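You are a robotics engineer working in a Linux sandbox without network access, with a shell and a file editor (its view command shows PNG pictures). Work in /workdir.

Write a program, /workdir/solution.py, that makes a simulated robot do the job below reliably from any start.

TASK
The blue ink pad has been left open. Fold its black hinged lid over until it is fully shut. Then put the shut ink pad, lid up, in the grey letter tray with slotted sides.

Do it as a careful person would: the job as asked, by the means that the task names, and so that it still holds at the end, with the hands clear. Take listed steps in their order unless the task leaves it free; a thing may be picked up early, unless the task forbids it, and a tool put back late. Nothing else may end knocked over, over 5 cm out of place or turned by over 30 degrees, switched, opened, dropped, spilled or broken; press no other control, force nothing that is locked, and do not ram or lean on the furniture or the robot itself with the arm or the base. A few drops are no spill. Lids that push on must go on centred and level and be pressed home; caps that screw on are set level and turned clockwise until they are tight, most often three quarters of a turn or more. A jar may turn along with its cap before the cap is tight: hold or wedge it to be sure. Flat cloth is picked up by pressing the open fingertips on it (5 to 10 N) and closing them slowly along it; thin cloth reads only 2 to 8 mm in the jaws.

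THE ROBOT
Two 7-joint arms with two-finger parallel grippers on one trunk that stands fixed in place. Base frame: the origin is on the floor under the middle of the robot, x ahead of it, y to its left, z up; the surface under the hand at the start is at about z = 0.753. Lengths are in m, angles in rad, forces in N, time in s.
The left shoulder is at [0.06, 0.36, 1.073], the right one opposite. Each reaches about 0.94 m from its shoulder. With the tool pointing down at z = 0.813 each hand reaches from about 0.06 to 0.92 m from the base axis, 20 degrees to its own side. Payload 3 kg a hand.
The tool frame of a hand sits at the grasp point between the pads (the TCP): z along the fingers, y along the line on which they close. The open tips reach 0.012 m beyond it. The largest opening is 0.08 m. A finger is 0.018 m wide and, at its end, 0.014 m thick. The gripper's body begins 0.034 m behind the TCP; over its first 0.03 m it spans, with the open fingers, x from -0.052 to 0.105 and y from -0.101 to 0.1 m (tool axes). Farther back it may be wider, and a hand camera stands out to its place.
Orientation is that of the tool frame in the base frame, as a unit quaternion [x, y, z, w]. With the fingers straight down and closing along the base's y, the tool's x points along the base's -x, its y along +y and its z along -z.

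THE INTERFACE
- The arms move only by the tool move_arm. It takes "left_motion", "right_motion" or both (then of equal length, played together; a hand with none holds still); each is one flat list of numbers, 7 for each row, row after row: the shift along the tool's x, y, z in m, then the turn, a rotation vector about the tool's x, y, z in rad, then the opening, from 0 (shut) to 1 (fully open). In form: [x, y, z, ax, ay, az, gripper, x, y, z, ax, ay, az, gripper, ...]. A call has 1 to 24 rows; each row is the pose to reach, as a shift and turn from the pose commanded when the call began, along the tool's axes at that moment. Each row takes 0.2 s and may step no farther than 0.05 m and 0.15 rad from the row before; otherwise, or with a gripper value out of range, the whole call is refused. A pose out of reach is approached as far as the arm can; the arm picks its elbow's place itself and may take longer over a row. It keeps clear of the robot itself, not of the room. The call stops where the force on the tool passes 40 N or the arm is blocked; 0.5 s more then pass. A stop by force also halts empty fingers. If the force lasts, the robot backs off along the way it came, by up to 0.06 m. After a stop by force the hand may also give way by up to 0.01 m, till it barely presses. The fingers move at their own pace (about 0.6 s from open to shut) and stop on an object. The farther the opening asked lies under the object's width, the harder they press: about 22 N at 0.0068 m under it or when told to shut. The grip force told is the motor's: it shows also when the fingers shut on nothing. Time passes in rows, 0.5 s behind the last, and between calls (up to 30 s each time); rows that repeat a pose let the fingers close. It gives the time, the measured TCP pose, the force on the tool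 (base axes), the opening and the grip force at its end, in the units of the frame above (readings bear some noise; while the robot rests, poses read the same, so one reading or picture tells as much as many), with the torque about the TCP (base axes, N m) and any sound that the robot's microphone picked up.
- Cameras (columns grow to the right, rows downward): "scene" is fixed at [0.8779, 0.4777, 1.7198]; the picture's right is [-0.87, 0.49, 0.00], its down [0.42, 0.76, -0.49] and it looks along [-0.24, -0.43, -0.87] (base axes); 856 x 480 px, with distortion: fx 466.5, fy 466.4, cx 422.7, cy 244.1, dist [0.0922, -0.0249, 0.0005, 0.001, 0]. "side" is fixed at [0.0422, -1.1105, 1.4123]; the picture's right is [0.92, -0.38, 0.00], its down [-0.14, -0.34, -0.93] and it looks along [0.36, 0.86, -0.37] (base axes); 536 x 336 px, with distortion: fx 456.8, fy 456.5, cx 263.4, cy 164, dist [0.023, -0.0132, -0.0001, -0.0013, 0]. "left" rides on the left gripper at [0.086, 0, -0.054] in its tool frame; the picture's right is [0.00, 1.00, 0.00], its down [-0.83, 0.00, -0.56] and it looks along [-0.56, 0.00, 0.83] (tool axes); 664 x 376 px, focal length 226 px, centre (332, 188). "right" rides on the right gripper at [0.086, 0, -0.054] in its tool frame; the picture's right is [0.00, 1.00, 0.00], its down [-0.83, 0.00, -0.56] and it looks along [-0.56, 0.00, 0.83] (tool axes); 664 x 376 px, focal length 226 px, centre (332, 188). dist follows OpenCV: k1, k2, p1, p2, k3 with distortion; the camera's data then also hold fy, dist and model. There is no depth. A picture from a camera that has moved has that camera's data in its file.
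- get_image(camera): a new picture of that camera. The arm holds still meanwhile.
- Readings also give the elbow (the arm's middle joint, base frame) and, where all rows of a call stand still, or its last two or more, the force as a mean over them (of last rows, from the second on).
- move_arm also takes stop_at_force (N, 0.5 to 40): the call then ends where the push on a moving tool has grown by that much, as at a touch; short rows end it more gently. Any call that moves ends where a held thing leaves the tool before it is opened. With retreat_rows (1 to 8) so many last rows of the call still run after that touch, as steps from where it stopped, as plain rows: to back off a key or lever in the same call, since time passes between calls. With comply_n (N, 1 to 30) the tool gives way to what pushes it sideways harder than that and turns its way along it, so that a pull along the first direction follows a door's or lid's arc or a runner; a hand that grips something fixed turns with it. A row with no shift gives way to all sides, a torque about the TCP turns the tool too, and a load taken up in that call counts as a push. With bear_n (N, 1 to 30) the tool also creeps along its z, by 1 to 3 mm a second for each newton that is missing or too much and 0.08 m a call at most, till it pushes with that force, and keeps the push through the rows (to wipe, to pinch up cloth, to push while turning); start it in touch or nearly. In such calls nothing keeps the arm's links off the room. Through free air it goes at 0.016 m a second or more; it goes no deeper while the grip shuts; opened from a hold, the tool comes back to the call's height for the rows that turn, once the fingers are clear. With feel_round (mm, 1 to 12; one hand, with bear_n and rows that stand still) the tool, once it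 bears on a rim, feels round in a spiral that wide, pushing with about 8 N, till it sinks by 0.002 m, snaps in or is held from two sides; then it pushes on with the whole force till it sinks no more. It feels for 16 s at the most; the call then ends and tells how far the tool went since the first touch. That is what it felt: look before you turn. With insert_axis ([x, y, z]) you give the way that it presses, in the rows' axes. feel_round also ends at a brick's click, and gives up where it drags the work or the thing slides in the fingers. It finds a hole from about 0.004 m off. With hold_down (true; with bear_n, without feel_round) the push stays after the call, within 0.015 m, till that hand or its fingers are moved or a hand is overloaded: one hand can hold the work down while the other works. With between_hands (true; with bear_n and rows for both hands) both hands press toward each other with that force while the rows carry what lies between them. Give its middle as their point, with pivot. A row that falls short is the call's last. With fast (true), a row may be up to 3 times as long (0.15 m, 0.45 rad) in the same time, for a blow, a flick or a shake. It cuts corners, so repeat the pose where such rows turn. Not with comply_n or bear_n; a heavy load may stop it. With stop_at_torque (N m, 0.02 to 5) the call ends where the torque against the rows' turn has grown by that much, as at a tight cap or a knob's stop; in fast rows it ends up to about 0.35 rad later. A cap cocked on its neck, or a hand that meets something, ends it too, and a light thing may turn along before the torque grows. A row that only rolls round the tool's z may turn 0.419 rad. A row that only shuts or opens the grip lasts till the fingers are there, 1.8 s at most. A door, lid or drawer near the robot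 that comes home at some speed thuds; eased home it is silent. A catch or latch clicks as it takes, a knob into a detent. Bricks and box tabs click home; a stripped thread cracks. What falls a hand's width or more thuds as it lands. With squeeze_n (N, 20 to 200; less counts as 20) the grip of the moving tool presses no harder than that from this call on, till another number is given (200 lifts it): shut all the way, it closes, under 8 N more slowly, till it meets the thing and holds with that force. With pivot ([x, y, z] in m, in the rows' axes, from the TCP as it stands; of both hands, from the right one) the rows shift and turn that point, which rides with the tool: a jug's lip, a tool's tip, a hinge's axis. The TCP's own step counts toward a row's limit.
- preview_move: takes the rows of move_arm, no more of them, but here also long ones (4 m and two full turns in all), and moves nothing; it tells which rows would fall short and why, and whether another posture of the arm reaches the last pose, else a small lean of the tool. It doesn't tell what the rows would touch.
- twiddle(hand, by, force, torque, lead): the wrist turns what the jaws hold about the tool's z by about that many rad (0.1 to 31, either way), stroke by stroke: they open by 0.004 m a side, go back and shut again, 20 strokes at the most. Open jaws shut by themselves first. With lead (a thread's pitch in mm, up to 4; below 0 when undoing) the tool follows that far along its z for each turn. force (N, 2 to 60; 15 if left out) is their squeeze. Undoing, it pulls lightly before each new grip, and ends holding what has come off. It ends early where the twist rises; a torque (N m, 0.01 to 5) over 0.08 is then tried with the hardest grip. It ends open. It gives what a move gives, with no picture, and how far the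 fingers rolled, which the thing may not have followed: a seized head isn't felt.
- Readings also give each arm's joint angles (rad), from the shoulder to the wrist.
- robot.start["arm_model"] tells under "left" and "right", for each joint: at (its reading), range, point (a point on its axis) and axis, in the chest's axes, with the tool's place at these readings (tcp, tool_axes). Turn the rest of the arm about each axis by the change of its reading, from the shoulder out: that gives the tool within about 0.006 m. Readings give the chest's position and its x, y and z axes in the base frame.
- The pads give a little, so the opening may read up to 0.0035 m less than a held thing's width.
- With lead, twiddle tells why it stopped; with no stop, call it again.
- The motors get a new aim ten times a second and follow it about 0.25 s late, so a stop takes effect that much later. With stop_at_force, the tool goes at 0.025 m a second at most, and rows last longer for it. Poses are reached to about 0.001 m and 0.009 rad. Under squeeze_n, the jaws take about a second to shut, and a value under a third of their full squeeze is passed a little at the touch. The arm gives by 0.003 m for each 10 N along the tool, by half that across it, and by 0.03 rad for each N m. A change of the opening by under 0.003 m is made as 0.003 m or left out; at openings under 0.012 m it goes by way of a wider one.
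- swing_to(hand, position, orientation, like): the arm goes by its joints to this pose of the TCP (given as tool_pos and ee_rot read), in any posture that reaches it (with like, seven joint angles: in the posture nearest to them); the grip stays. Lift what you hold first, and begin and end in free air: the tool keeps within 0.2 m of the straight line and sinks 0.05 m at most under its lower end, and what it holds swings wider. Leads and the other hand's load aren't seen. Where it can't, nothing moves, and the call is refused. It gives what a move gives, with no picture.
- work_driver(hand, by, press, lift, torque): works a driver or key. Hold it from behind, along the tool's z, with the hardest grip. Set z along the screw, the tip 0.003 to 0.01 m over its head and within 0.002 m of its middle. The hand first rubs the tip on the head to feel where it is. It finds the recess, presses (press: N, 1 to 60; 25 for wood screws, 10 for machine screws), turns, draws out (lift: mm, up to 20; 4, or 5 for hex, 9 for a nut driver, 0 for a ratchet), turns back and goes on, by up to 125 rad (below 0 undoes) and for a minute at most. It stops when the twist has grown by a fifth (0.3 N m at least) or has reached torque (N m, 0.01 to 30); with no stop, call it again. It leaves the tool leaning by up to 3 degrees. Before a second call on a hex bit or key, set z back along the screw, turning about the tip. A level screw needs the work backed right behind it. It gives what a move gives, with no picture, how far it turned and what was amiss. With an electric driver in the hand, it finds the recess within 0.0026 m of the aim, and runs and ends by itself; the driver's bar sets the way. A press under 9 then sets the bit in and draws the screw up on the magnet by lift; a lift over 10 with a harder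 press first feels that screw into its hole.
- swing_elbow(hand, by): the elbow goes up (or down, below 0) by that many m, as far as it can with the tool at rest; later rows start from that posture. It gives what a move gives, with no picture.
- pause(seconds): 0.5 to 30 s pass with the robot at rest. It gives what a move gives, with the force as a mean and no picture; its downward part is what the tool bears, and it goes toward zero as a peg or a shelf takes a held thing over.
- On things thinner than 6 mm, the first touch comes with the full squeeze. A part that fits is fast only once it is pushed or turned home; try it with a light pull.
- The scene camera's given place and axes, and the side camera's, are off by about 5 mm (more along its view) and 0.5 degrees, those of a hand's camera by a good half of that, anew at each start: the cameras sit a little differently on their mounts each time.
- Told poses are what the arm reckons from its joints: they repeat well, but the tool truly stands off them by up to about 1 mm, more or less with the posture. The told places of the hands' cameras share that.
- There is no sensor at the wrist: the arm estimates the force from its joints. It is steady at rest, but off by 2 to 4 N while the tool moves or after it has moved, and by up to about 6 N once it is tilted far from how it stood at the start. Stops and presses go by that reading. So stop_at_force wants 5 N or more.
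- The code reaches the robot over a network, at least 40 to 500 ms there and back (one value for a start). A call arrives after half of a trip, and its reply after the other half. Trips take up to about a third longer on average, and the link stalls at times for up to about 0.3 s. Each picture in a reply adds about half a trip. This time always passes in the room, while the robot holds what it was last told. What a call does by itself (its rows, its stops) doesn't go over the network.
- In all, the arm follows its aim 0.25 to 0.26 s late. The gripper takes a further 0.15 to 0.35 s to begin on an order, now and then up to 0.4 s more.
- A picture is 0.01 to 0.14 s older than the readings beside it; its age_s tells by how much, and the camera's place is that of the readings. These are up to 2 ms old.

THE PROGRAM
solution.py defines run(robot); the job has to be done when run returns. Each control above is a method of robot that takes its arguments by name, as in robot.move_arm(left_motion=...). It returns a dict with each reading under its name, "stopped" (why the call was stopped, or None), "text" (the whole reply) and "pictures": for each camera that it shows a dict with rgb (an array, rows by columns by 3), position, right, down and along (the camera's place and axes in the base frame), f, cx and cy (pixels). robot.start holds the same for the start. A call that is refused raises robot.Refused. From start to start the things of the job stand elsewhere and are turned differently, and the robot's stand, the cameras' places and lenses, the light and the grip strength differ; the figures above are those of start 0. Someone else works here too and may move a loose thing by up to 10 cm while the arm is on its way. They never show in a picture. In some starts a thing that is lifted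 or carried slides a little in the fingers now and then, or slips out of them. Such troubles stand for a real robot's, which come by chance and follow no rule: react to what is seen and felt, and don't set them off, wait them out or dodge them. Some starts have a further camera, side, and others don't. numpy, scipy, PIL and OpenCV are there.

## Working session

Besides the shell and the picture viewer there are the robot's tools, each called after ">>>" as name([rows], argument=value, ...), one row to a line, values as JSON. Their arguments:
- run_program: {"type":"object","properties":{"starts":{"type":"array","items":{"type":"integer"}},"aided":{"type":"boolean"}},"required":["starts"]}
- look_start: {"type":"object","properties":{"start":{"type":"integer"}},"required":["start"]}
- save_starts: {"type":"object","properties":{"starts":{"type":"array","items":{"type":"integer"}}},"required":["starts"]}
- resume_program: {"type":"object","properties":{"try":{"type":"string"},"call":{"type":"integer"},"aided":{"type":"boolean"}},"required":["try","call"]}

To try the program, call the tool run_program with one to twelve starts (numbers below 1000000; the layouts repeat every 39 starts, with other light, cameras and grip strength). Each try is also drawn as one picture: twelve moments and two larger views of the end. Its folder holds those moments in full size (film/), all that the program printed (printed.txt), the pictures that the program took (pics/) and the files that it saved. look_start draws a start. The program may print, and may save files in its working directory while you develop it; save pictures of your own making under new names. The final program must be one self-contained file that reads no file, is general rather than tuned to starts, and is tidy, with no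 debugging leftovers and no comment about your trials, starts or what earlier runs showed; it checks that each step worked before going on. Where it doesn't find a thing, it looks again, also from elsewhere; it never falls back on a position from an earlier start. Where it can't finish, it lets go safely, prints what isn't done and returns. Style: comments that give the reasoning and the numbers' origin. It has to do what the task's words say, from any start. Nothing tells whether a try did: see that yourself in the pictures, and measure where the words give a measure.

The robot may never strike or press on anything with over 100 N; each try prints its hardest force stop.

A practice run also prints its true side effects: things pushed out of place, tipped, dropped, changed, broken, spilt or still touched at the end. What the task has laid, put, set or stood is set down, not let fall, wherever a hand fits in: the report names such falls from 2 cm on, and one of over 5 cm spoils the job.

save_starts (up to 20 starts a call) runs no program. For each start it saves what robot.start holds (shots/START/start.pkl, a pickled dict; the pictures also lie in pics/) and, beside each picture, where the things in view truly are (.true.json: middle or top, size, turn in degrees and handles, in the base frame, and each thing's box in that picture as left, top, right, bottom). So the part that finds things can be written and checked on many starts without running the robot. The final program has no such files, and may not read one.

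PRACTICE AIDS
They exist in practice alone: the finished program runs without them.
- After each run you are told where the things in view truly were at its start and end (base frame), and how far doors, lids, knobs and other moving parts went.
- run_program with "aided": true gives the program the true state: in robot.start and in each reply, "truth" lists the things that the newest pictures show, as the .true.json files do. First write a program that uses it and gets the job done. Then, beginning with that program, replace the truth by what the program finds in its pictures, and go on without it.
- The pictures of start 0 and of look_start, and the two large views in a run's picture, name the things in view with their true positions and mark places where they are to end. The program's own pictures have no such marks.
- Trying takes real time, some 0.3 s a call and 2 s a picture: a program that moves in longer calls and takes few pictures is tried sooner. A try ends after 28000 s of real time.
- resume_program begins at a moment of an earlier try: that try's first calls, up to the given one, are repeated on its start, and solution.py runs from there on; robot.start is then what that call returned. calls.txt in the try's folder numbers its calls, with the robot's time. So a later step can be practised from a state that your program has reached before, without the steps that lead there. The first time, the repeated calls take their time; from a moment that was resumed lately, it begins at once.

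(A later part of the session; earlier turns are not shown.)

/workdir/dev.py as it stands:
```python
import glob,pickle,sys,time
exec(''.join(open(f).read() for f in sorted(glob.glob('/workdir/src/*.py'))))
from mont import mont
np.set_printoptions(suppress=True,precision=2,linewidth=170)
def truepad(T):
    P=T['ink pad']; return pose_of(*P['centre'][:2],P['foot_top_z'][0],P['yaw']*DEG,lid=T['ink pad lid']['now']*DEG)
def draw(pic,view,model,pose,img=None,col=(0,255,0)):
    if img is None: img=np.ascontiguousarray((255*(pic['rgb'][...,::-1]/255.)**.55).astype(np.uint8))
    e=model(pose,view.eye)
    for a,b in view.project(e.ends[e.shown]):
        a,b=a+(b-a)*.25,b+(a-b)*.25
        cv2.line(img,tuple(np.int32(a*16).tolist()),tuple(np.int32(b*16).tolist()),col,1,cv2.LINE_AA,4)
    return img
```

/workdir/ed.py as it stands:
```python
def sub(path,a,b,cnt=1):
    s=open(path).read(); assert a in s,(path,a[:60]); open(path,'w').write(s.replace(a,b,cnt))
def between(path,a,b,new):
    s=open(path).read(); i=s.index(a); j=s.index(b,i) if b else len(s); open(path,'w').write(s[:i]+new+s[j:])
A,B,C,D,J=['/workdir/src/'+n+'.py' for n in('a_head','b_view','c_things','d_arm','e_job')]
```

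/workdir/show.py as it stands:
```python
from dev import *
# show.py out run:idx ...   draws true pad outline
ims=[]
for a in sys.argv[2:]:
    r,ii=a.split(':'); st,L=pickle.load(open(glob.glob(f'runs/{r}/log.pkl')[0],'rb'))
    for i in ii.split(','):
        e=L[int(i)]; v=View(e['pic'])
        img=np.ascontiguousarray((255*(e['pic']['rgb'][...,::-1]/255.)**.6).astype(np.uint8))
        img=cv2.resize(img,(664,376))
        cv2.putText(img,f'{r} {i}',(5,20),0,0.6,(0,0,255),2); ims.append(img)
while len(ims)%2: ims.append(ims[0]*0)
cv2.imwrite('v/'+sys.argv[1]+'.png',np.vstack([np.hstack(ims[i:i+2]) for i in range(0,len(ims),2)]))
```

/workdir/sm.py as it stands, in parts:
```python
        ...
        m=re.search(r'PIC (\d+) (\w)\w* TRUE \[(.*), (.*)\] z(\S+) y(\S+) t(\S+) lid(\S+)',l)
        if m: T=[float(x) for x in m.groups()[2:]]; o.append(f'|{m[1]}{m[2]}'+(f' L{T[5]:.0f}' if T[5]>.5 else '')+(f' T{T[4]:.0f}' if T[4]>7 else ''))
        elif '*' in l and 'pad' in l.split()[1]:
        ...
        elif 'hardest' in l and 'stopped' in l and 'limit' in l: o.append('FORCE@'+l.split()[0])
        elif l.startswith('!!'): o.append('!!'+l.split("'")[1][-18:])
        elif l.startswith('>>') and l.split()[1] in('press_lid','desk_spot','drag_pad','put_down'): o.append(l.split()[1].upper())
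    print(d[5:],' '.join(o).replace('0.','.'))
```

```bash
cd /workdir && python3 - <<'E'
from ed import *
sub('sm.py',"o.append('!!'+l.split(\"'\")[1][-18:])","o.append('SLIP' if 'slipped' in l else '!!'+l.split(\"'\")[1][-18:])")
sub('sm.py',"' '.join(o).replace('0.','.')","re.sub(r'\\|0.*?L9\\d o\\S+','..',' '.join(o).replace('0.','.'),1).replace('PUT_DOWN','PUT').replace('_PAD','').replace('_SPOT','')")
sub('sm.py',"(f' T{T[4]:.0f}' if T[4]>7 else ''))","(f' T{T[4]:.0f}' if T[4]>7 else '')+(f' @{T[0]},{T[1]},{T[3]:.0f}' if o and o[-1] in('SLIP','DRAG_PAD') else ''))")
E
python3 sm.py '016_*' 2>/dev/null
```

```text
016_start1 .. |3r s.60(0,-1) [l33,.00] |4l s.63(1,0) SLIP |5l @.784,-.086,-151 s.66(2,-1) [l40,-.04] |6l s.65(1,0) SLIP |7l @.811,-.042,-143 s.67(1,8) DESK |8r |9s [r-11,.00] |10r s.47(6,8) SLIP |11r @.815,-.037,-150 s.64(0,7) l.31(113,41) DESK |12r |13s [r33,.02] |14r s.61(3,7) PUT |15r s.66(0,2) [l33,.00] |16l s.70(1,0) SLIP |17l @.587,.051,149 s.65(2,1) [l33,.00] |18l s.71(1,0) SLIP |19l @.588,.049,147 s.65(2,1) [l33,.00] |20l s.70(1,0) |21l PUT |22l s.59(2,-0)
016_start23 .. |3l s.62(1,1) [l33,.00] |4l s.56(1,-1) SLIP |5l @.663,-.001,179 s.57(2,3) l.47(4,20) [l22,.00] |6l s.60(1,-0) SLIP |7l @.785,.095,-180 s.59(1,-2) l.63(116,28) [l11,.02] |8l s.46(5,-1) |9l !!s not where it was |10l s.52(1,-2) l.46(4,7) |11l |12l s.53(1,-3) l.45(4,7) DRAG !!ets at the ink pad
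016_start24 .. |3l o.22(166,-8) s.62(0,1) [l33,.00] |4l s.54(1,-0) SLIP |5l @.693,-.01,-177 s.63(1,1) l.55(2,15) [l33,.00] |6l s.63(1,-0) SLIP |7l @.68,.006,167 s.68(1,4) l.63(0,11) [l33,.00] |8l s.60(2,7) |9l T8 PUT |10l s.64(1,-1)
016_start25 .. |3l s.65(2,2) [l33,.00] |4l s.55(1,0) SLIP |5l @.498,-.092,70 s.65(2,-1) [l33,.00] |6l s.54(1,-0) SLIP |7l @.503,-.093,70 s.57(2,1) [l33,.00] |8l s.54(1,-0) SLIP |9l @.503,-.093,69 s.56(2,1) [l33,.00] |10l s.49(1,0) SLIP |11l @.506,-.093,58 s.59(2,2) [l33,.00] |12l s.58(1,0) SLIP |13l @.507,-.094,58 s.56(3,-1) [l33,.00] |14l s.56(1,1) SLIP |15l @.512,-.093,47 s.61(1,-1) [l33,.00] |16l s.61(1,1) SLIP |17l @.512,-.094,47 s.65(1,-1) [l33,.00] |18l s.60(1,1) SLIP |19l T90 @.74,.03,4 s.34(150,2) l.35(100,19) DRAG !!ets at the ink pad
016_start26 .. |3l s.62(1,0) [l33,.00] |4l s.57(1,0) SLIP |5l T180 @.848,.192,-148 s.62(1,-6) l.38(9,3) [l22,.00] |6l T180 s.58(1,-5) SLIP |7l T180 @.793,.249,-170 s.50(2,-1) l.46(2,8) [l11,.02] |8l T180 s.57(6,-6) |9l T180 !!s not where it was PUT |10l T180 s.38(1,-3) l.46(1,8) |11l T180 |12l T180 s.57(1,-6) l.47(11,5) [l11,.02] |13l T180 s.54(6,-6) |14l T180 !!s not where it was |15l T180 s.61(2,-6) l.59(2,-6) |16l T180 |17l T180 s.63(1,-6) l.61(1,-6) [l0,.02] |18l T180 s.69(2,-6) |19l T180 !!s not where it was PUT |20l T180 s.62(2,-6) l.60(1,-7) |21l T180 |22l T180 s.62(1,-8) l.61(1,-7) [l22,.02] |23l T180 s.67(1,-5) |24l T180 !!s not where it was PUT |25l T180 s.62(2,-5) l.63(163,-33) |26l T180 |27l T180 s.63(1,-7) l.60(1,-6) [l22,.02] |28l T180 s.67(1,-5) |29l T180 !!s not where it was PUT |30l T180 s.62(2,-6) l.63(163,-34) |31l T180 |32l T180 s.63(1,-8) l.59(1,-7) [l22,.02] |33l T180 s.67(1,-5) |34l T179 !!s not where it was PUT |35l T180 s.62(2,-6) l.63(163,-32) |36l T180 |37l T180 s.64(1,-7) l.57(1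,-3) [l0,.00] |38l T180 s.65(2,-5) |39l T180 !!s not where it was |40l T180 s.51(2,-2) l.40(16,-24) |41l T180 |42l T180 s.61(1,-6) l.58(1,-6) [l22,-.04] !!can; nothing moved
016_start27 .. |3r s.63(1,1) DESK |4r |5s [r33,.00] |6r s.62(1,0) SLIP |7r @.652,-.24,51 s.61(0,-0) DESK |8r |9s [r33,.00] |10r s.66(0,1) SLIP |11r @.649,-.243,60 s.62(1,-0) DESK |12r |13s [r33,.00] |14r s.65(1,0) PUT |15r s.54(2,5) [l33,.00] |16l s.60(1,0) SLIP |17l @.619,-.211,138 s.48(1,2) [l33,.00] |18l s.57(1,-0) SLIP |19l @.798,.273,-142 s.54(0,-0) l.36(30,20) [l0,.00] |20l s.50(9,0) SLIP |21l @.79,.267,34 s.37(1,-0) l.37(3,16) [l22,.04] !!can; nothing moved |22l s.43(1,-0) l.41(2,9) [l22,.04] !!can; nothing moved |23l s.43(1,-0) l.43(2,8) [l11,.02] |24l s.50(5,-0) SLIP |25l @.796,.264,35 s.44(98,-1) l.37(2,3) DRAG |26l @.845,.324,58 s.55(1,-1) [l40,.00] |27l s.44(5,-1) |28l PUT |29l s.56(1,-2)
```

```bash
cd /workdir && for s in 25 27 1; do echo == $s; grep -B2 -E "left the tool" runs/016_start$s/out.txt | grep -E "^[0-9]" | sed -E "s/ q \[[^]]*\]//; s/ F \[[^]]*\]//; s/move_ //; s/\['stopped in row ([0-9]+).*/SLIP row \1/; s/ \[\]//" | tail -18; done; python3 show.py a 016_start26:5,6,25,9 016_start25:17,19 016_start23:7 016_start27:25
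```

```text
== 25
30 78.3 l [0.4988, -0.0927, 0.764] 0.0798
31 80.3 l [0.4987, -0.0928, 0.7641] 0.0718
32 81.8 l [0.4989, -0.0928, 0.8438] 0.0524 SLIP row 5
41 97.4 l [0.503, -0.0941, 0.7646] 0.0799
42 98.9 l [0.5032, -0.0933, 0.7643] 0.0718
43 100.7 l [0.5039, -0.0937, 0.8568] 0.0165 SLIP row 5
52 116.0 l [0.5035, -0.094, 0.7643] 0.08
53 118.1 l [0.5036, -0.0935, 0.7646] 0.0719
54 120.1 l [0.5033, -0.0934, 0.8591] 0.003 SLIP row 5
63 135.3 l [0.5067, -0.0941, 0.7644] 0.08
64 137.3 l [0.5068, -0.094, 0.7645] 0.0718
65 138.8 l [0.5067, -0.0938, 0.8383] 0.0524 SLIP row 4
74 154.0 l [0.5075, -0.0955, 0.7647] 0.0797
75 156.0 l [0.5075, -0.0955, 0.7649] 0.0718
76 158.0 l [0.5069, -0.094, 0.8604] 0.0218 SLIP row 5
85 173.5 l [0.5123, -0.0937, 0.7651] 0.08
86 175.6 l [0.5122, -0.0935, 0.7652] 0.0718
87 177.4 l [0.5112, -0.0941, 0.8436] 0.0 SLIP row 5
== 27
20 60.7 r [0.6508, -0.2407, 0.7582] 0.08
21 62.6 r [0.6509, -0.241, 0.7581] 0.0718
22 64.0 r [0.651, -0.2412, 0.8326] 0.0618 SLIP row 4
33 82.7 r [0.6523, -0.2408, 0.7602] 0.08
34 84.6 r [0.6522, -0.2409, 0.76] 0.0718
35 86.5 r [0.6519, -0.2401, 0.8508] 0.0218 SLIP row 5
63 148.9 l [0.6213, -0.2127, 0.7591] 0.08
64 150.4 l [0.6213, -0.2127, 0.759] 0.0718
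65 152.2 l [0.6206, -0.2118, 0.8499] 0.0304 SLIP row 5
109 253.2 l [0.8019, 0.276, 0.8561] 0.0718
110 254.9 l [0.7803, 0.3282, 0.8566] 0.0 ['heard: thud', 'stopped in row 4 (left hand): the held thing left the tool; the comman']
== 1
22 61.6 l [0.7162, -0.153, 0.8691] 0.0717
23 63.8 l [0.792, -0.064, 0.8709] 0.0616 ['heard: thud', 'stopped in row 8 (left hand): the held thing left the tool; the comman']
46 107.5 r [0.8148, -0.0381, 0.7804] 0.0801
47 109.4 r [0.8149, -0.0377, 0.7807] 0.0721
48 111.2 r [0.8145, -0.0375, 0.8763] 0.0522 SLIP row 5
79 181.2 l [0.5878, 0.0513, 0.7741] 0.0801
80 183.1 l [0.5878, 0.0514, 0.7742] 0.0717
81 184.6 l [0.5862, 0.0516, 0.8514] 0.0476 SLIP row 5
90 200.0 l [0.5872, 0.0502, 0.7748] 0.0798
91 201.9 l [0.5873, 0.0503, 0.7749] 0.0717
92 203.7 l [0.5857, 0.049, 0.8566] 0.0119 SLIP row 5
```

View /workdir/v/a.png

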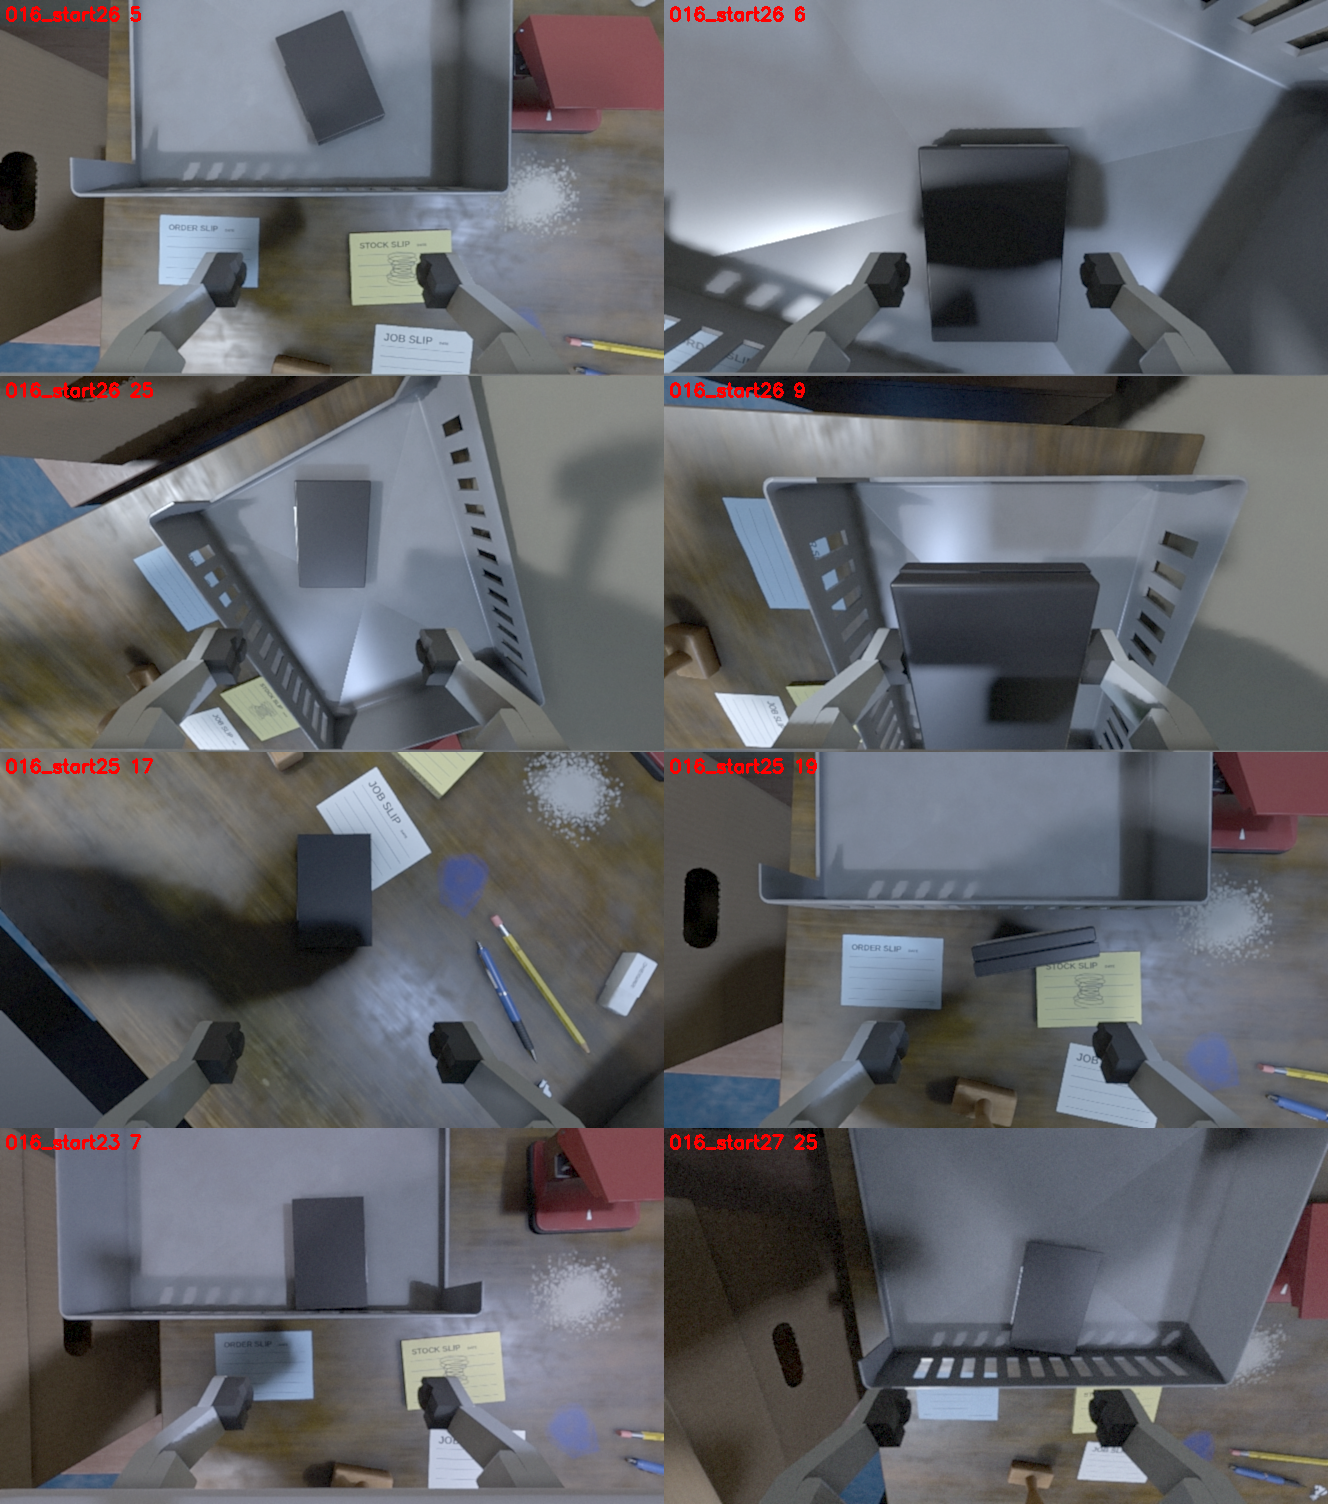

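```bash
cd /workdir && wc -l src/*.py && cat src/a_head.py src/b_view.py src/c_things.py
```

```text
   86 src/a_head.py
  253 src/b_view.py
  208 src/c_things.py
  185 src/d_arm.py
  606 src/e_job.py
 1338 total
"""Fold the ink pad's lid shut, then put the pad, lid up, in the letter tray.

The pad and the tray are found by fitting their outlines to the pictures. The
fingertips sweep the lid round its hinge and press it home. The shut pad is then
taken by its long sides and set down on the tray's floor by touch. Each round of
the main loop starts from a fresh look, so a pad that was moved, or that slipped
out of the fingers, is simply taken up again from where it now lies.

Units are m, rad and N, in the base frame unless said otherwise.
"""
from collections import namedtuple
from copy import copy
from itertools import chain, product

import cv2
import numpy as np
from scipy import ndimage
from scipy.spatial.transform import Rotation

UP = np.array([0.0, 0.0, 1.0])
DEG = np.pi / 180

# The desk's top as specified; it is good to 0.01 m and only seeds the search.
DESK_GUESS = 0.75

# The ink pad's measured shape. Its x runs along the hinge, its y towards the
# hinge, and its origin is the middle of its underside.
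PAD_SIZE = np.array([0.110, 0.072])
FELT_SIZE = np.array([0.100, 0.062])
FELT_TOP = 0.014
HINGE = np.array([0.0, 0.037, 0.0096])
LID_LENGTH = 0.073                      # from the hinge to the free edge
SHUT_TOP = 0.0172
LID_DEPTH = SHUT_TOP - HINGE[2]

# The tray's measured shape. Its x runs across it, from one slotted wall to the other,
# and its y from the open end, which has only a low lip, to the back wall.
TRAY_SIZE = np.array([0.255, 0.345])    # over the rim
TRAY_WALL = 0.0055
TRAY_FLOOR, TRAY_LIP, TRAY_RIM = 0.004, 0.011, 0.065
SLOTS = np.linspace(-0.1255, 0.1365, 12)    # their middles along the wall
SLOT_WIDTH, SLOT_LOW, SLOT_HIGH = 0.011, 0.018, 0.050

# The rubber stamp, the one tall and tippy thing among the papers: a block with a knob.
STAMP_BLOCK = np.array([0.062, 0.028, 0.020])
KNOB_HEIGHT, KNOB_RADIUS = 0.063, 0.015

# A thing's pose is an array of these seven numbers; LID is the lid's opening angle.
X, Y, Z, YAW, PITCH, ROLL, LID = range(7)


def pose_of(x=0.0, y=0.0, z=0.0, yaw=0.0, pitch=0.0, roll=0.0, lid=0.0):
    return np.array([x, y, z, yaw, pitch, roll, lid])


def axes_of(pose):
    return Rotation.from_euler("ZYX", pose[YAW:LID]).as_matrix()


def turned_round(pose):
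    """The same shut pad, counted from its other end."""
    return pose_of(*pose[:3], pose[YAW] + np.pi, -pose[PITCH], -pose[ROLL])


def heading(angle):
    return np.array([np.cos(angle), np.sin(angle), 0.0])


def bearing(vector):
    return np.arctan2(vector[1], vector[0])


def wrap(angle, period=2 * np.pi):
    return (angle + period / 2) % period - period / 2


def apart(a, b):
    """The distance between two places as seen from above."""
    return np.hypot(a[0] - b[0], a[1] - b[1])


def level_grid(middle, reach, cell):
    line = np.arange(-reach, reach, cell)
    return middle[:3] + np.dstack(np.meshgrid(line, line, [0.0]))


# ---------------------------------------------------------------------------
# Pictures and outline fitting
# ---------------------------------------------------------------------------

class Box(namedtuple("Box", "middle axes half")):
    def entry(self, eye, points):
        """Where the sight line to each point enters the box (1 at the point), or inf."""
        origin = (eye - self.middle) @ self.axes
        way = (points - eye) @ self.axes + 1e-12
        a, b = (-np.asarray(self.half) - origin) / way, (self.half - origin) / way
        near, far = np.minimum(a, b).max(-1), np.maximum(a, b).min(-1)
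        return np.where((near < far) & (far > 0), near, np.inf)

    def outline(self, eye):
        """The edges in pieces of about 2 cm, and which lie on the outline seen from eye."""
        half, local_eye = np.asarray(self.half), (eye - self.middle) @ self.axes
        ends, shown = [], []
        for k, s, t in product(range(3), (-1, 1), (-1, 1)):
            i, j = (k + 1) % 3, (k + 2) % 3
            count = round(half[k] / 0.01 - 0.4)
            line = np.zeros((count + 1, 3))
            line[:, k] = np.linspace(-half[k], half[k], count + 1)
            line[:, i], line[:, j] = s * half[i], t * half[j]
            ends += zip(line[:-1], line[1:])
            shown += [(s * local_eye[i] > half[i]) != (t * local_eye[j] > half[j])] * count
        return self.middle + np.array(ends) @ self.axes.T, np.array(shown)


class View:
    """A picture with its camera.

    Pixels are kept as log brightness, log(blue/green) and log(green/red): a shadow,
    however deep, changes the last two little, and a step in any of them does not
    depend on the exposure.
    """

    def __init__(self, picture):
        self.eye = np.array(picture["position"], float)
        self.axes = np.array([picture["right"], picture["down"], picture["along"]], float)
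        self.focal = np.array([picture["f"], picture.get("fy", picture["f"])])
        self.centre = np.array([picture["cx"], picture["cy"]]) - 0.5
        self.dist = picture.get("dist")
        # The offset of 3 grey levels keeps the grain in black areas from dominating.
        rgb = cv2.GaussianBlur(np.asarray(picture["rgb"], np.float32), (0, 0), 0.6) + 3
        light = rgb.mean(2)
        self.pixels = np.log(np.dstack([light / np.median(light), rgb[..., 2] / rgb[..., 1],
                                        rgb[..., 1] / rgb[..., 0]]))
        self.clear = np.ones(light.shape, np.float32)

    def project(self, points):
        """Column and row of each point; far outside the picture if it is behind the camera."""
        q = (points - self.eye) @ self.axes.T
        depth = np.maximum(q[..., 2], 1e-3)
        x, y = q[..., 0] / depth, q[..., 1] / depth
        if self.dist is not None:
            k1, k2, p1, p2, k3 = self.dist
            r = np.minimum(x * x + y * y, 2.0)      # the polynomial folds back beyond this
            gain = 1 + r * (k1 + r * (k2 + r * k3))
            x, y = (x * gain + 2 * p1 * x * y + p2 * (r + 2 * x * x),
                    y * gain + 2 * p2 * x * y + p1 * (r + 2 * y * y))
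        return np.clip(np.stack([x, y], -1) * self.focal + self.centre, -9999, 9999)

    def read(self, at):
        """The colours at a 2-D array of picture places, and whether each is in sight."""
        at = at.astype(np.float32)
        colours = cv2.remap(self.pixels, at, None, cv2.INTER_LINEAR,
                            borderMode=cv2.BORDER_REPLICATE)
        return colours, cv2.remap(self.clear, at, None, cv2.INTER_LINEAR) > 0.99

    def hide(self, boxes):
        """Mark what these boxes cover as out of sight (hand cameras: no distortion)."""
        rows, columns = np.indices(self.clear.shape)
        flat = (np.dstack([columns, rows]) - self.centre) / self.focal
        points = self.eye + np.dstack([flat, np.ones(rows.shape)]) @ self.axes
        for box in boxes:
            self.clear[np.isfinite(box.entry(self.eye, points))] = 0


# Kinds of edge: how much it counts that the inner side is darker, lighter, bluer,
# cooler or warmer than the outer. Colour steps are small, so they weigh more.
BLACK_EDGE = (1.0, 0.4, 0.0, 2.0, 0.3)
FELT_EDGE = (0.0, 0.0, 2.0, 0.0, 0.0)
GREY_EDGE = (0.6, 1.0, 0.0, 2.0, 0.0)
SLOT_EDGE = (1.0, 0.0, 0.0, 0.0, 2.0)
SEAM_EDGE = (1.0, 0.0, 0.0, 0.0, 0.0)
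WOOD_EDGE = (0.4, 1.0, 0.0, 0.0, 2.0)

# Pieces of a thing's edges: their two ends, a point on their inner side, their
# kind, and whether the camera can see them.
Edges = namedtuple("Edges", "ends inner kind shown")


def edges_of(ends, inner, kind, shown=True):
    count = len(ends)
    return Edges(np.asarray(ends), np.broadcast_to(inner, (count, 3)),
                 np.broadcast_to(kind, (count, 5)), np.broadcast_to(shown, count))


def joined(parts):
    return Edges(*map(np.concatenate, zip(*parts)))


def contrast(step, kind):
    """The strength of a colour step (inner minus outer) for this kind of edge."""
    light, blue, cool = step[..., 0], step[..., 1], step[..., 1] + step[..., 2]
    terms = (-light, light, blue, cool, -cool)
    return np.sqrt(sum((w * np.maximum(t, 0)) ** 2 for w, t in zip(kind, terms)))


def saturate(strength):
    """Into 0..1, so that many faint pieces of edge count for more than one glaring one."""
    return strength / (strength + 0.25)


def ramp(value, zero, one):
    return np.clip((value - zero) / (one - zero), 0, 1)


def like_felt(c):
    """Ink blue has log(B/G) over 0.5; sky blue and teal differ by their log(G/R)."""
    return ramp(c[..., 1], 0.25, 0.45) * ramp(c[..., 1] - c[..., 2], 0.1, 0.3)


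def like_lid(c):
    """Black plastic is neutral to cool, and no brighter than its gloss makes it."""
    cool = c[..., 1] + c[..., 2]
    return ramp(cool, -0.25, -0.03) * ramp(cool, 0.8, 0.5) * ramp(c[..., 0], 1.5, 0.6)


def like_tray(c):
    """The tray's grey has log(B/G) of 0.08 to 0.2 and log(G/R) near 0.04."""
    return (ramp(abs(c[..., 1] - 0.14), 0.17, 0.07) * ramp(abs(c[..., 2] - 0.04), 0.2, 0.09)
            * ramp(abs(c[..., 0] - 0.1), 1.4, 0.7))


SEARCH = np.arange(-40, 40.1, 0.5)      # px across an edge in which it is looked for


def edge_profiles(view, model, pose, spread):
    """For each piece of edge in sight: how edge-like the picture is at each offset
    across it, and how far each spread in the pose moves it that way, in px."""
    edges = model(pose, view.eye)
    ends = view.project(edges.ends)
    middle, run = ends.mean(1), ends[:, 1] - ends[:, 0]
    length = np.linalg.norm(run, axis=1)
    use = edges.shown & view.read(ends)[1].all(1) & (length > 2)
    if not use.any():
        return np.zeros((0, len(SEARCH))), np.zeros((0, np.count_nonzero(spread)))
    middle, run = middle[use], run[use]
    normal = run[:, ::-1] * (1, -1) / length[use, None]
    normal *= np.sign(((view.project(edges.inner[use]) - middle) * normal).sum(1))[:, None]

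    across = middle[:, None] + SEARCH[:, None] * normal[:, None]
    reads = [view.read(across + t * run[:, None]) for t in np.linspace(-0.45, 0.45, 13)]
    colours = np.mean([r[0] for r in reads], 0)
    # Brightness is stepped linearly, since its log would draw a blurred edge to the dark side.
    colours[..., 0] = np.exp(colours[..., 0])
    step = ndimage.correlate1d(colours, np.array([-1, -2, -2, -1, 0, 1, 2, 2, 1]) / 6, 1)
    step[..., 0] /= 0.7 * ndimage.maximum_filter1d(colours[..., 0], 21, 1)
    strength = contrast(step, edges.kind[use].T[..., None])
    # Soft shadow borders and gloss make broad humps; keep only what is under 7 px wide.
    strength -= ndimage.grey_opening(strength, (1, 15))
    strength *= np.all([r[1] for r in reads], 0)

    moves = [((view.project(model(pose + 0.1 * change, view.eye).ends[use]).mean(1) - middle)
              * normal).sum(1) / 0.1 for change in np.diag(spread)[spread > 0]]
    return saturate(strength), np.transpose(moves)


def fit(views, model, pose, spread):
    """The pose, within about the spread of the given one, at which the model's edges
    best meet those in the pictures, and how well they do (0 to 1)."""
    pose, score, free = np.array(pose, float), 0.0, spread > 0
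    draws = np.random.default_rng(0).normal(size=(1500, free.sum()))
    draws[0] = 0
    for widths in ((0.7, 0.35, 0.15, 0.05), (0.2, 0.07, 0.02)):
        profiles, moves = map(np.concatenate,
                              zip(*(edge_profiles(v, model, pose, spread) for v in views)))
        if len(profiles) < 4:
            return pose, 0.0
        best = np.zeros(free.sum())
        for width in widths:
            # Peaks are widened to the spacing of the trial poses, so none is missed.
            slack = 1 + 2 * int(0.3 * width * np.median(np.linalg.norm(moves, axis=1)))
            table = ndimage.maximum_filter1d(profiles, slack, 1)
            trials = best + width * draws
            at = np.clip((trials @ moves.T - SEARCH[0]) / 0.5, 0, len(SEARCH) - 1.001)
            pieces, low = np.arange(len(table)), at.astype(int)
            scores = (table[pieces, low] * (1 - at % 1) + table[pieces, low + 1] * (at % 1)).mean(1)
            pick = np.argmax(scores - 0.003 * (trials ** 2).sum(1))
            best, score = trials[pick], scores[pick]
        pose[free] += best * spread[free]
    return pose, score


# A thing's rectangular top: its height, size, kind of edge, and test of the colour within.
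Face = namedtuple("Face", "height size kind likeness")
FELT_FACE = Face(FELT_TOP, FELT_SIZE, FELT_EDGE, like_felt)
LID_FACE = Face(SHUT_TOP, PAD_SIZE, BLACK_EDGE, like_lid)
RIM_FACE = Face(TRAY_RIM, TRAY_SIZE, GREY_EDGE, like_tray)


def find_rectangles(views, plane, reach, cell, face, count):
    """The best few poses for a thing with this top that stands on a plane (a pose), within
    reach of the plane's origin: edges along its four sides and the right colour within."""
    height, size, kind, likeness = face
    axes = axes_of(plane)
    line = np.arange(-reach - size.max() / 2, reach + size.max() / 2, cell)
    along, across = np.meshgrid(line, line, indexing="ij")
    cells = np.round(size / cell).astype(int)
    # Cameras disagree by up to 0.015 m on where a thing is.
    slack = np.ones((1 + 2 * round(0.012 / cell) * (len(views) > 1),) * 2, np.uint8)
    points = plane[:3] + np.dstack([along, across, np.full_like(along, height)]) @ axes.T
    maps = []
    for view in views:
        colours, clear = view.read(view.project(points))
        colours = cv2.GaussianBlur(colours, (0, 0), 0.6)
        maps.append((colours, np.float32(np.dstack([clear, clear * likeness(colours)]))))

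    found = []
    for yaw in np.arange(0, 180, 4) * DEG:
        x = along * np.cos(yaw) - across * np.sin(yaw)
        y = along * np.sin(yaw) + across * np.cos(yaw)
        at = np.float32((np.dstack([y, x]) - line[0]) / cell)
        total = 0
        for pair in maps:
            colours, cover = (cv2.remap(m, at, None, cv2.INTER_LINEAR) for m in pair)
            clear = cv2.erode(cover[..., 0], np.ones((3, 3), np.uint8))[..., None]
            sides = 0
            for axis in (0, 1):
                order = 1 - 2 * axis
                step = clear * (np.roll(colours, -1, axis) - np.roll(colours, 1, axis))
                step = cv2.blur(step, (7, 1)[::order])
                for sign in (1, -1):
                    side = cv2.blur(saturate(contrast(sign * step, kind)),
                                    (int(cells[1 - axis]), 1)[::order])
                    sides += np.sqrt(abs(np.roll(side, sign * round(cells[axis] / 2), axis)))
            inside = cv2.blur(cover[..., 1], (int(cells[1]), int(cells[0])))
            total += cv2.dilate((sides / 4) ** 2 * inside, slack) + 0.01 * sides * inside
        total[np.hypot(along, across) > reach] = 0
        peaks = np.flatnonzero((total == cv2.dilate(total, np.ones((15, 15), np.uint8)))
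                               & (total > 0.03))
        found += [(total.flat[i], x.flat[i], y.flat[i], yaw) for i in peaks]

    best = []
    for one in sorted(found, reverse=True):
        if len(best) < count and all(apart(one[1:], b[1:]) > size.min() / 3 for b in best):
            best.append(one)
    return [pose_of(*plane[:3] + axes @ (x, y, 0),
                    *Rotation.from_matrix(axes @ axes_of(pose_of(yaw=yaw))).as_euler("ZYX"))
            for _, x, y, yaw in best]


# ---------------------------------------------------------------------------
# The things in the pictures
# ---------------------------------------------------------------------------

# Edges of a fully open fingertip, in mm in the tool's frame: the seam between its black
# rubber block and its light shank (two faces), the block's two ends, and the shank's back.
FINGER_EDGES = ((SEAM_EDGE, (9, 49.7, 10), (9, 49.3, -5.1)),
                (SEAM_EDGE, (9, 49.1, -5.1), (-8.5, 48.9, -5.1)),
                (BLACK_EDGE, (9, 41, 10), (9, 49.4, 10)),
                (BLACK_EDGE, (-8.5, 40, -5.1), (-8.5, 48.9, -5.1)),
                (GREY_EDGE, (9, 53.5, 10), (9, 53.5, -4.6)))


def finger_model(pose, _eye):
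    """Both fingertips, where they seem to be if the camera sits off its told place by pose[:3]."""
    return joined(edges_of([np.multiply(ends, scale) - pose[:3]],
                           np.multiply((9, 43, -5), scale) - pose[:3], kind)
                  for scale in np.array([(1, 1, 1), (1, -1, 1)]) / 1000 for kind, *ends in FINGER_EDGES)


def pad_boxes(pose):
    """The pad's base, felt and lid."""
    axes = axes_of(pose)
    swung = axes @ Rotation.from_rotvec([-pose[LID], 0, 0]).as_matrix()
    rim = HINGE[2]
    return (Box(pose[:3] + axes[:, 2] * rim / 2, axes, np.r_[PAD_SIZE, rim] / 2),
            Box(pose[:3] + axes[:, 2] * (rim + FELT_TOP) / 2, axes,
                np.r_[FELT_SIZE, FELT_TOP - rim] / 2),
            Box(pose[:3] + axes @ HINGE + swung @ (0, -HINGE[1], LID_DEPTH / 2), swung,
                np.r_[PAD_SIZE, LID_DEPTH] / 2))


def open_model(pose, eye):
    base, felt, lid = pad_boxes(pose)
    ends, shown = felt.outline(eye)
    parts = [edges_of(ends, felt.middle, FELT_EDGE, shown & (lid.entry(eye, ends).min(1) > 1))]
    # Where black lies against black there is no edge to see.
    for box, other in ((base, lid), (lid, base)):
        ends, shown = box.outline(eye)
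        alone = np.isinf(other._replace(half=other.half + 0.003).entry(eye, ends.mean(1)))
        parts.append(edges_of(ends, box.middle, BLACK_EDGE, shown & alone))
    return joined(parts)


def shut_box(pose):
    axes = axes_of(pose)
    return Box(pose[:3] + axes[:, 2] * SHUT_TOP / 2, axes, np.r_[PAD_SIZE, SHUT_TOP] / 2)


def shut_model(pose, eye):
    box = shut_box(pose)
    ends, shown = box.outline(eye)
    return edges_of(ends, box.middle, BLACK_EDGE, shown)


def tray_model(pose, eye):
    """The outer edges of rim and lip, and the slots of a wall that is seen from within."""
    axes = axes_of(pose)
    local_eye = (eye - pose[:3]) @ axes
    half_x, half_y = TRAY_SIZE / 2
    parts = []
    for side, end_y, end_z in ((-1, 0.0015 - half_y, TRAY_LIP), (1, half_y, TRAY_RIM)):
        for line in (np.linspace((side * half_x, -half_y, TRAY_RIM), (side * half_x, half_y, TRAY_RIM), 13),
                     np.linspace((-0.1, end_y, end_z), (0.1, end_y, end_z), 13)):
            parts.append(edges_of(np.stack([line[:-1], line[1:]], 1), line[0] * UP, GREY_EDGE))
        x = side * (half_x - TRAY_WALL)
        for edge in (-SLOT_WIDTH / 2, SLOT_WIDTH / 2):
            parts.append(edges_of([[(x, y + edge, SLOT_LOW), (x, y + edge, SLOT_HIGH)] for y in SLOTS],
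                                  [(x, y, (SLOT_LOW + SLOT_HIGH) / 2) for y in SLOTS],
                                  SLOT_EDGE, side * (x - local_eye[0]) > 0.25 * local_eye[2]))
    local = joined(parts)
    return local._replace(ends=pose[:3] + local.ends @ axes.T, inner=pose[:3] + local.inner @ axes.T)


def stamp_model(pose, eye):
    block = Box(pose[:3] + STAMP_BLOCK * UP / 2, axes_of(pose), STAMP_BLOCK / 2)
    ends, shown = block.outline(eye)
    knob = pose[:3] + KNOB_HEIGHT * UP
    across = np.linalg.svd([eye - knob])[2][1:]     # two directions across the line of sight
    ring = knob + KNOB_RADIUS * np.array([heading(a)[:2] for a in np.linspace(0, 2 * np.pi, 13)]) @ across
    return joined([edges_of(ends, block.middle, WOOD_EDGE, shown),
                   edges_of(np.stack([ring[:-1], ring[1:]], 1), knob, WOOD_EDGE)])


def read_top(view, box, blind=None):
    """The colours on a grid over a box's top, and which are in sight and not behind blind."""
    grid = np.dstack(np.meshgrid(np.linspace(-0.85, 0.85, 60), np.linspace(-0.85, 0.85, 40), [1.0]))
    points = box.middle + (grid * box.half) @ box.axes.T
    colours, clear = view.read(view.project(points))
    if blind is not None:
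        clear &= blind.entry(view.eye, points) > 1
    return colours, clear


def share(likeness, colours, clear):
    """The share of the colours in sight that are as they should be; 1 where none is seen."""
    return (np.mean(likeness(colours) * clear) + 0.01) / (clear.mean() + 0.01)


def fit_open_pad(view, pose, spread):
    pose, score = fit([view], open_model, pose, spread)
    _, felt, lid = pad_boxes(pose)
    # The lid's colour is no test here: at a glancing angle it mirrors desk and felt.
    return pose, score * share(like_felt, *read_top(view, felt, lid))


def fit_shut_pad(view, pose, spread):
    pose, score = fit([view], shut_model, pose, spread)
    colours, clear = read_top(view, shut_box(pose))
    clear = ndimage.binary_erosion(clear, iterations=2)
    if clear.mean() < 0.3:
        return pose, 0.0
    # Under a lamp's glare the lid is as light as the paper slips, which are of its size.
    # But their print leaves fine marks of 0.065 or more; the camera's grain stays under 0.035.
    marks = ndimage.black_tophat(cv2.GaussianBlur(np.exp(colours[..., 0]), (0, 0), 0.7), 3)
    plain = ramp(np.percentile(marks[clear], 98), 0.075, 0.04)
    return pose, score * plain * share(like_lid, colours, clear)


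def best_of(fits):
    return max(fits, key=lambda one: one[1], default=(None, 0.0))


def search_open_pad(view, middle, reach):
    """The open pad within reach of middle. The felt gives its place; which long side
    bears the lid, and at what angle, is settled by trying them."""
    spread = pose_of(0.005, 0.005, 0.008, 4 * DEG, lid=15 * DEG)
    # An ink stain is as blue, but would fill only a fifth of the felt.
    poses = [pose for pose in find_rectangles([view], pose_of(*middle), reach, 0.002, FELT_FACE, 1)
             if share(like_felt, *read_top(view, pad_boxes(pose)[1])) > 0.45]
    return best_of(fit_open_pad(view, pose + pose_of(yaw=flip, lid=lid * DEG), spread)
                   for pose, flip, lid in product(poses, (0, np.pi), (60, 90, 120, 150)))


def search_shut_pad(view, middle, reach):
    return best_of(fit_shut_pad(view, pose, pose_of(0.005, 0.005, 0.006, 4 * DEG))
                   for pose in find_rectangles([view], pose_of(*middle), reach, 0.002, LID_FACE, 4))


def search_leaning_pad(view, middle, tray):
    """The shut pad near middle, leaning on either side of the slotted wall that faces the robot."""
    axes = axes_of(tray)
    x, y = -np.sign(tray[:3] @ axes[:, 0]) * TRAY_SIZE[0] / 2, (middle - tray[:3]) @ axes[:, 1]
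    poses = []
    for slope, side in product(np.arange(22, 75, 12) * DEG, (-1, 1)):
        # Its foot is on the ground; its underside lies on the rim or its top end on the wall.
        run = min(TRAY_RIM / np.tan(slope), PAD_SIZE[0] * np.cos(slope))
        foot = np.array([x + side * (run + TRAY_WALL), y, 0.0])
        uphill = np.array([-side * np.cos(slope), 0.0, np.sin(slope)])
        plane = pose_of(*tray[:3] + axes @ (foot + uphill * PAD_SIZE[0] / 2), tray[YAW], side * slope)
        poses += find_rectangles([view], plane, 0.08, 0.002, LID_FACE, 1)
    spread = pose_of(0.005, 0.005, 0.006, 4 * DEG, 5 * DEG, 5 * DEG)
    return best_of(fit_shut_pad(view, pose, spread) for pose in poses)


def fit_tray(view, pose, slack):
    pose, score = fit([view], tray_model, pose, pose_of(slack, slack, 0.003, slack / 0.25))
    floor = Box(pose[:3], axes_of(pose), np.r_[TRAY_SIZE / 2, TRAY_FLOOR])
    # A pose that puts most edges out of sight fits too easily.
    edges = tray_model(pose, view.eye)
    seen = np.sum(edges.shown & view.read(view.project(edges.ends))[1].all(1))
    return pose, score * share(like_tray, *read_top(view, floor)) * ramp(seen, 0, 55)


def search_tray(views, middle, reach):
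    """The tray within reach of middle: the grey rectangle whose rim and slots fit best
    over all views. Returns each view's fit of it."""
    rims = find_rectangles(views, pose_of(*middle), reach, 0.006, RIM_FACE, 2)
    # A wall's foot or its row of slots can pass for the rim. That puts the rectangle
    # some 0.05 m off, or crosswise.
    shifts = (-0.035, 0, 0.035)
    guesses = [rim + pose_of(dx, dy, yaw=quarter * np.pi / 2)
               for rim, dx, dy, quarter in product(rims, shifts, shifts, range(4))]
    poses = [best_of(fit_tray(view, guess, 0.018) for guess in guesses)[0] for view in views if guesses]
    return max(([fit_tray(view, pose, 0.01) for view in views] for pose in poses),
               key=lambda fits: sum(score for _, score in fits), default=[])


def search_stamp(views, middle, reach):
    """The stamp within reach of middle. Its wood is a little redder than the desk's, from
    block to knob; of the places where that holds, it is where its outline fits best."""
    cells, total = level_grid(middle, reach, 0.003), 0
    for view in views:
        levels = []
        for height in np.linspace(0.016, KNOB_HEIGHT, 3):
            colours, clear = view.read(view.project(cells + height * UP))
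            red = cv2.GaussianBlur(-colours[..., 2], (0, 0), 1.5)
            levels.append(clear * ndimage.white_tophat(np.maximum(red, np.percentile(red, 70)), 19))
        redder = saturate(3 * np.min(levels, 0))
        total += ndimage.maximum_filter(redder, 7) + 0.1 * redder
    total *= (total == ndimage.maximum_filter(total, 15)) & (np.linalg.norm(cells - middle, axis=2) < reach)
    found = []
    for place, yaw in product(cells.reshape(-1, 3)[np.argsort(-total, None)[:6]], np.arange(4) * np.pi / 4):
        fits = [fit([view], stamp_model, pose_of(*place, yaw), pose_of(0.01, 0.01, 0, 20 * DEG))
                for view in views]
        poses, scores = map(np.array, zip(*sorted(fits, key=lambda one: -one[1])[:2]))
        found.append((poses.mean(0), scores.mean() - 2 * apart(*poses)))
    return best_of(found)


def bare_desk(view, cells):
    """Which of a grid of points on the desk show plain wood: warm, and with no edge."""
    colours, clear = view.read(view.project(cells))
    colours = cv2.GaussianBlur(colours, (0, 0), 1)
    slope = np.hypot(*np.gradient(colours[..., 0]))
    return clear & (colours[..., 1] + colours[..., 2] < -0.1) & (colours[..., 0] < 0.8) & (slope < 0.08)
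```

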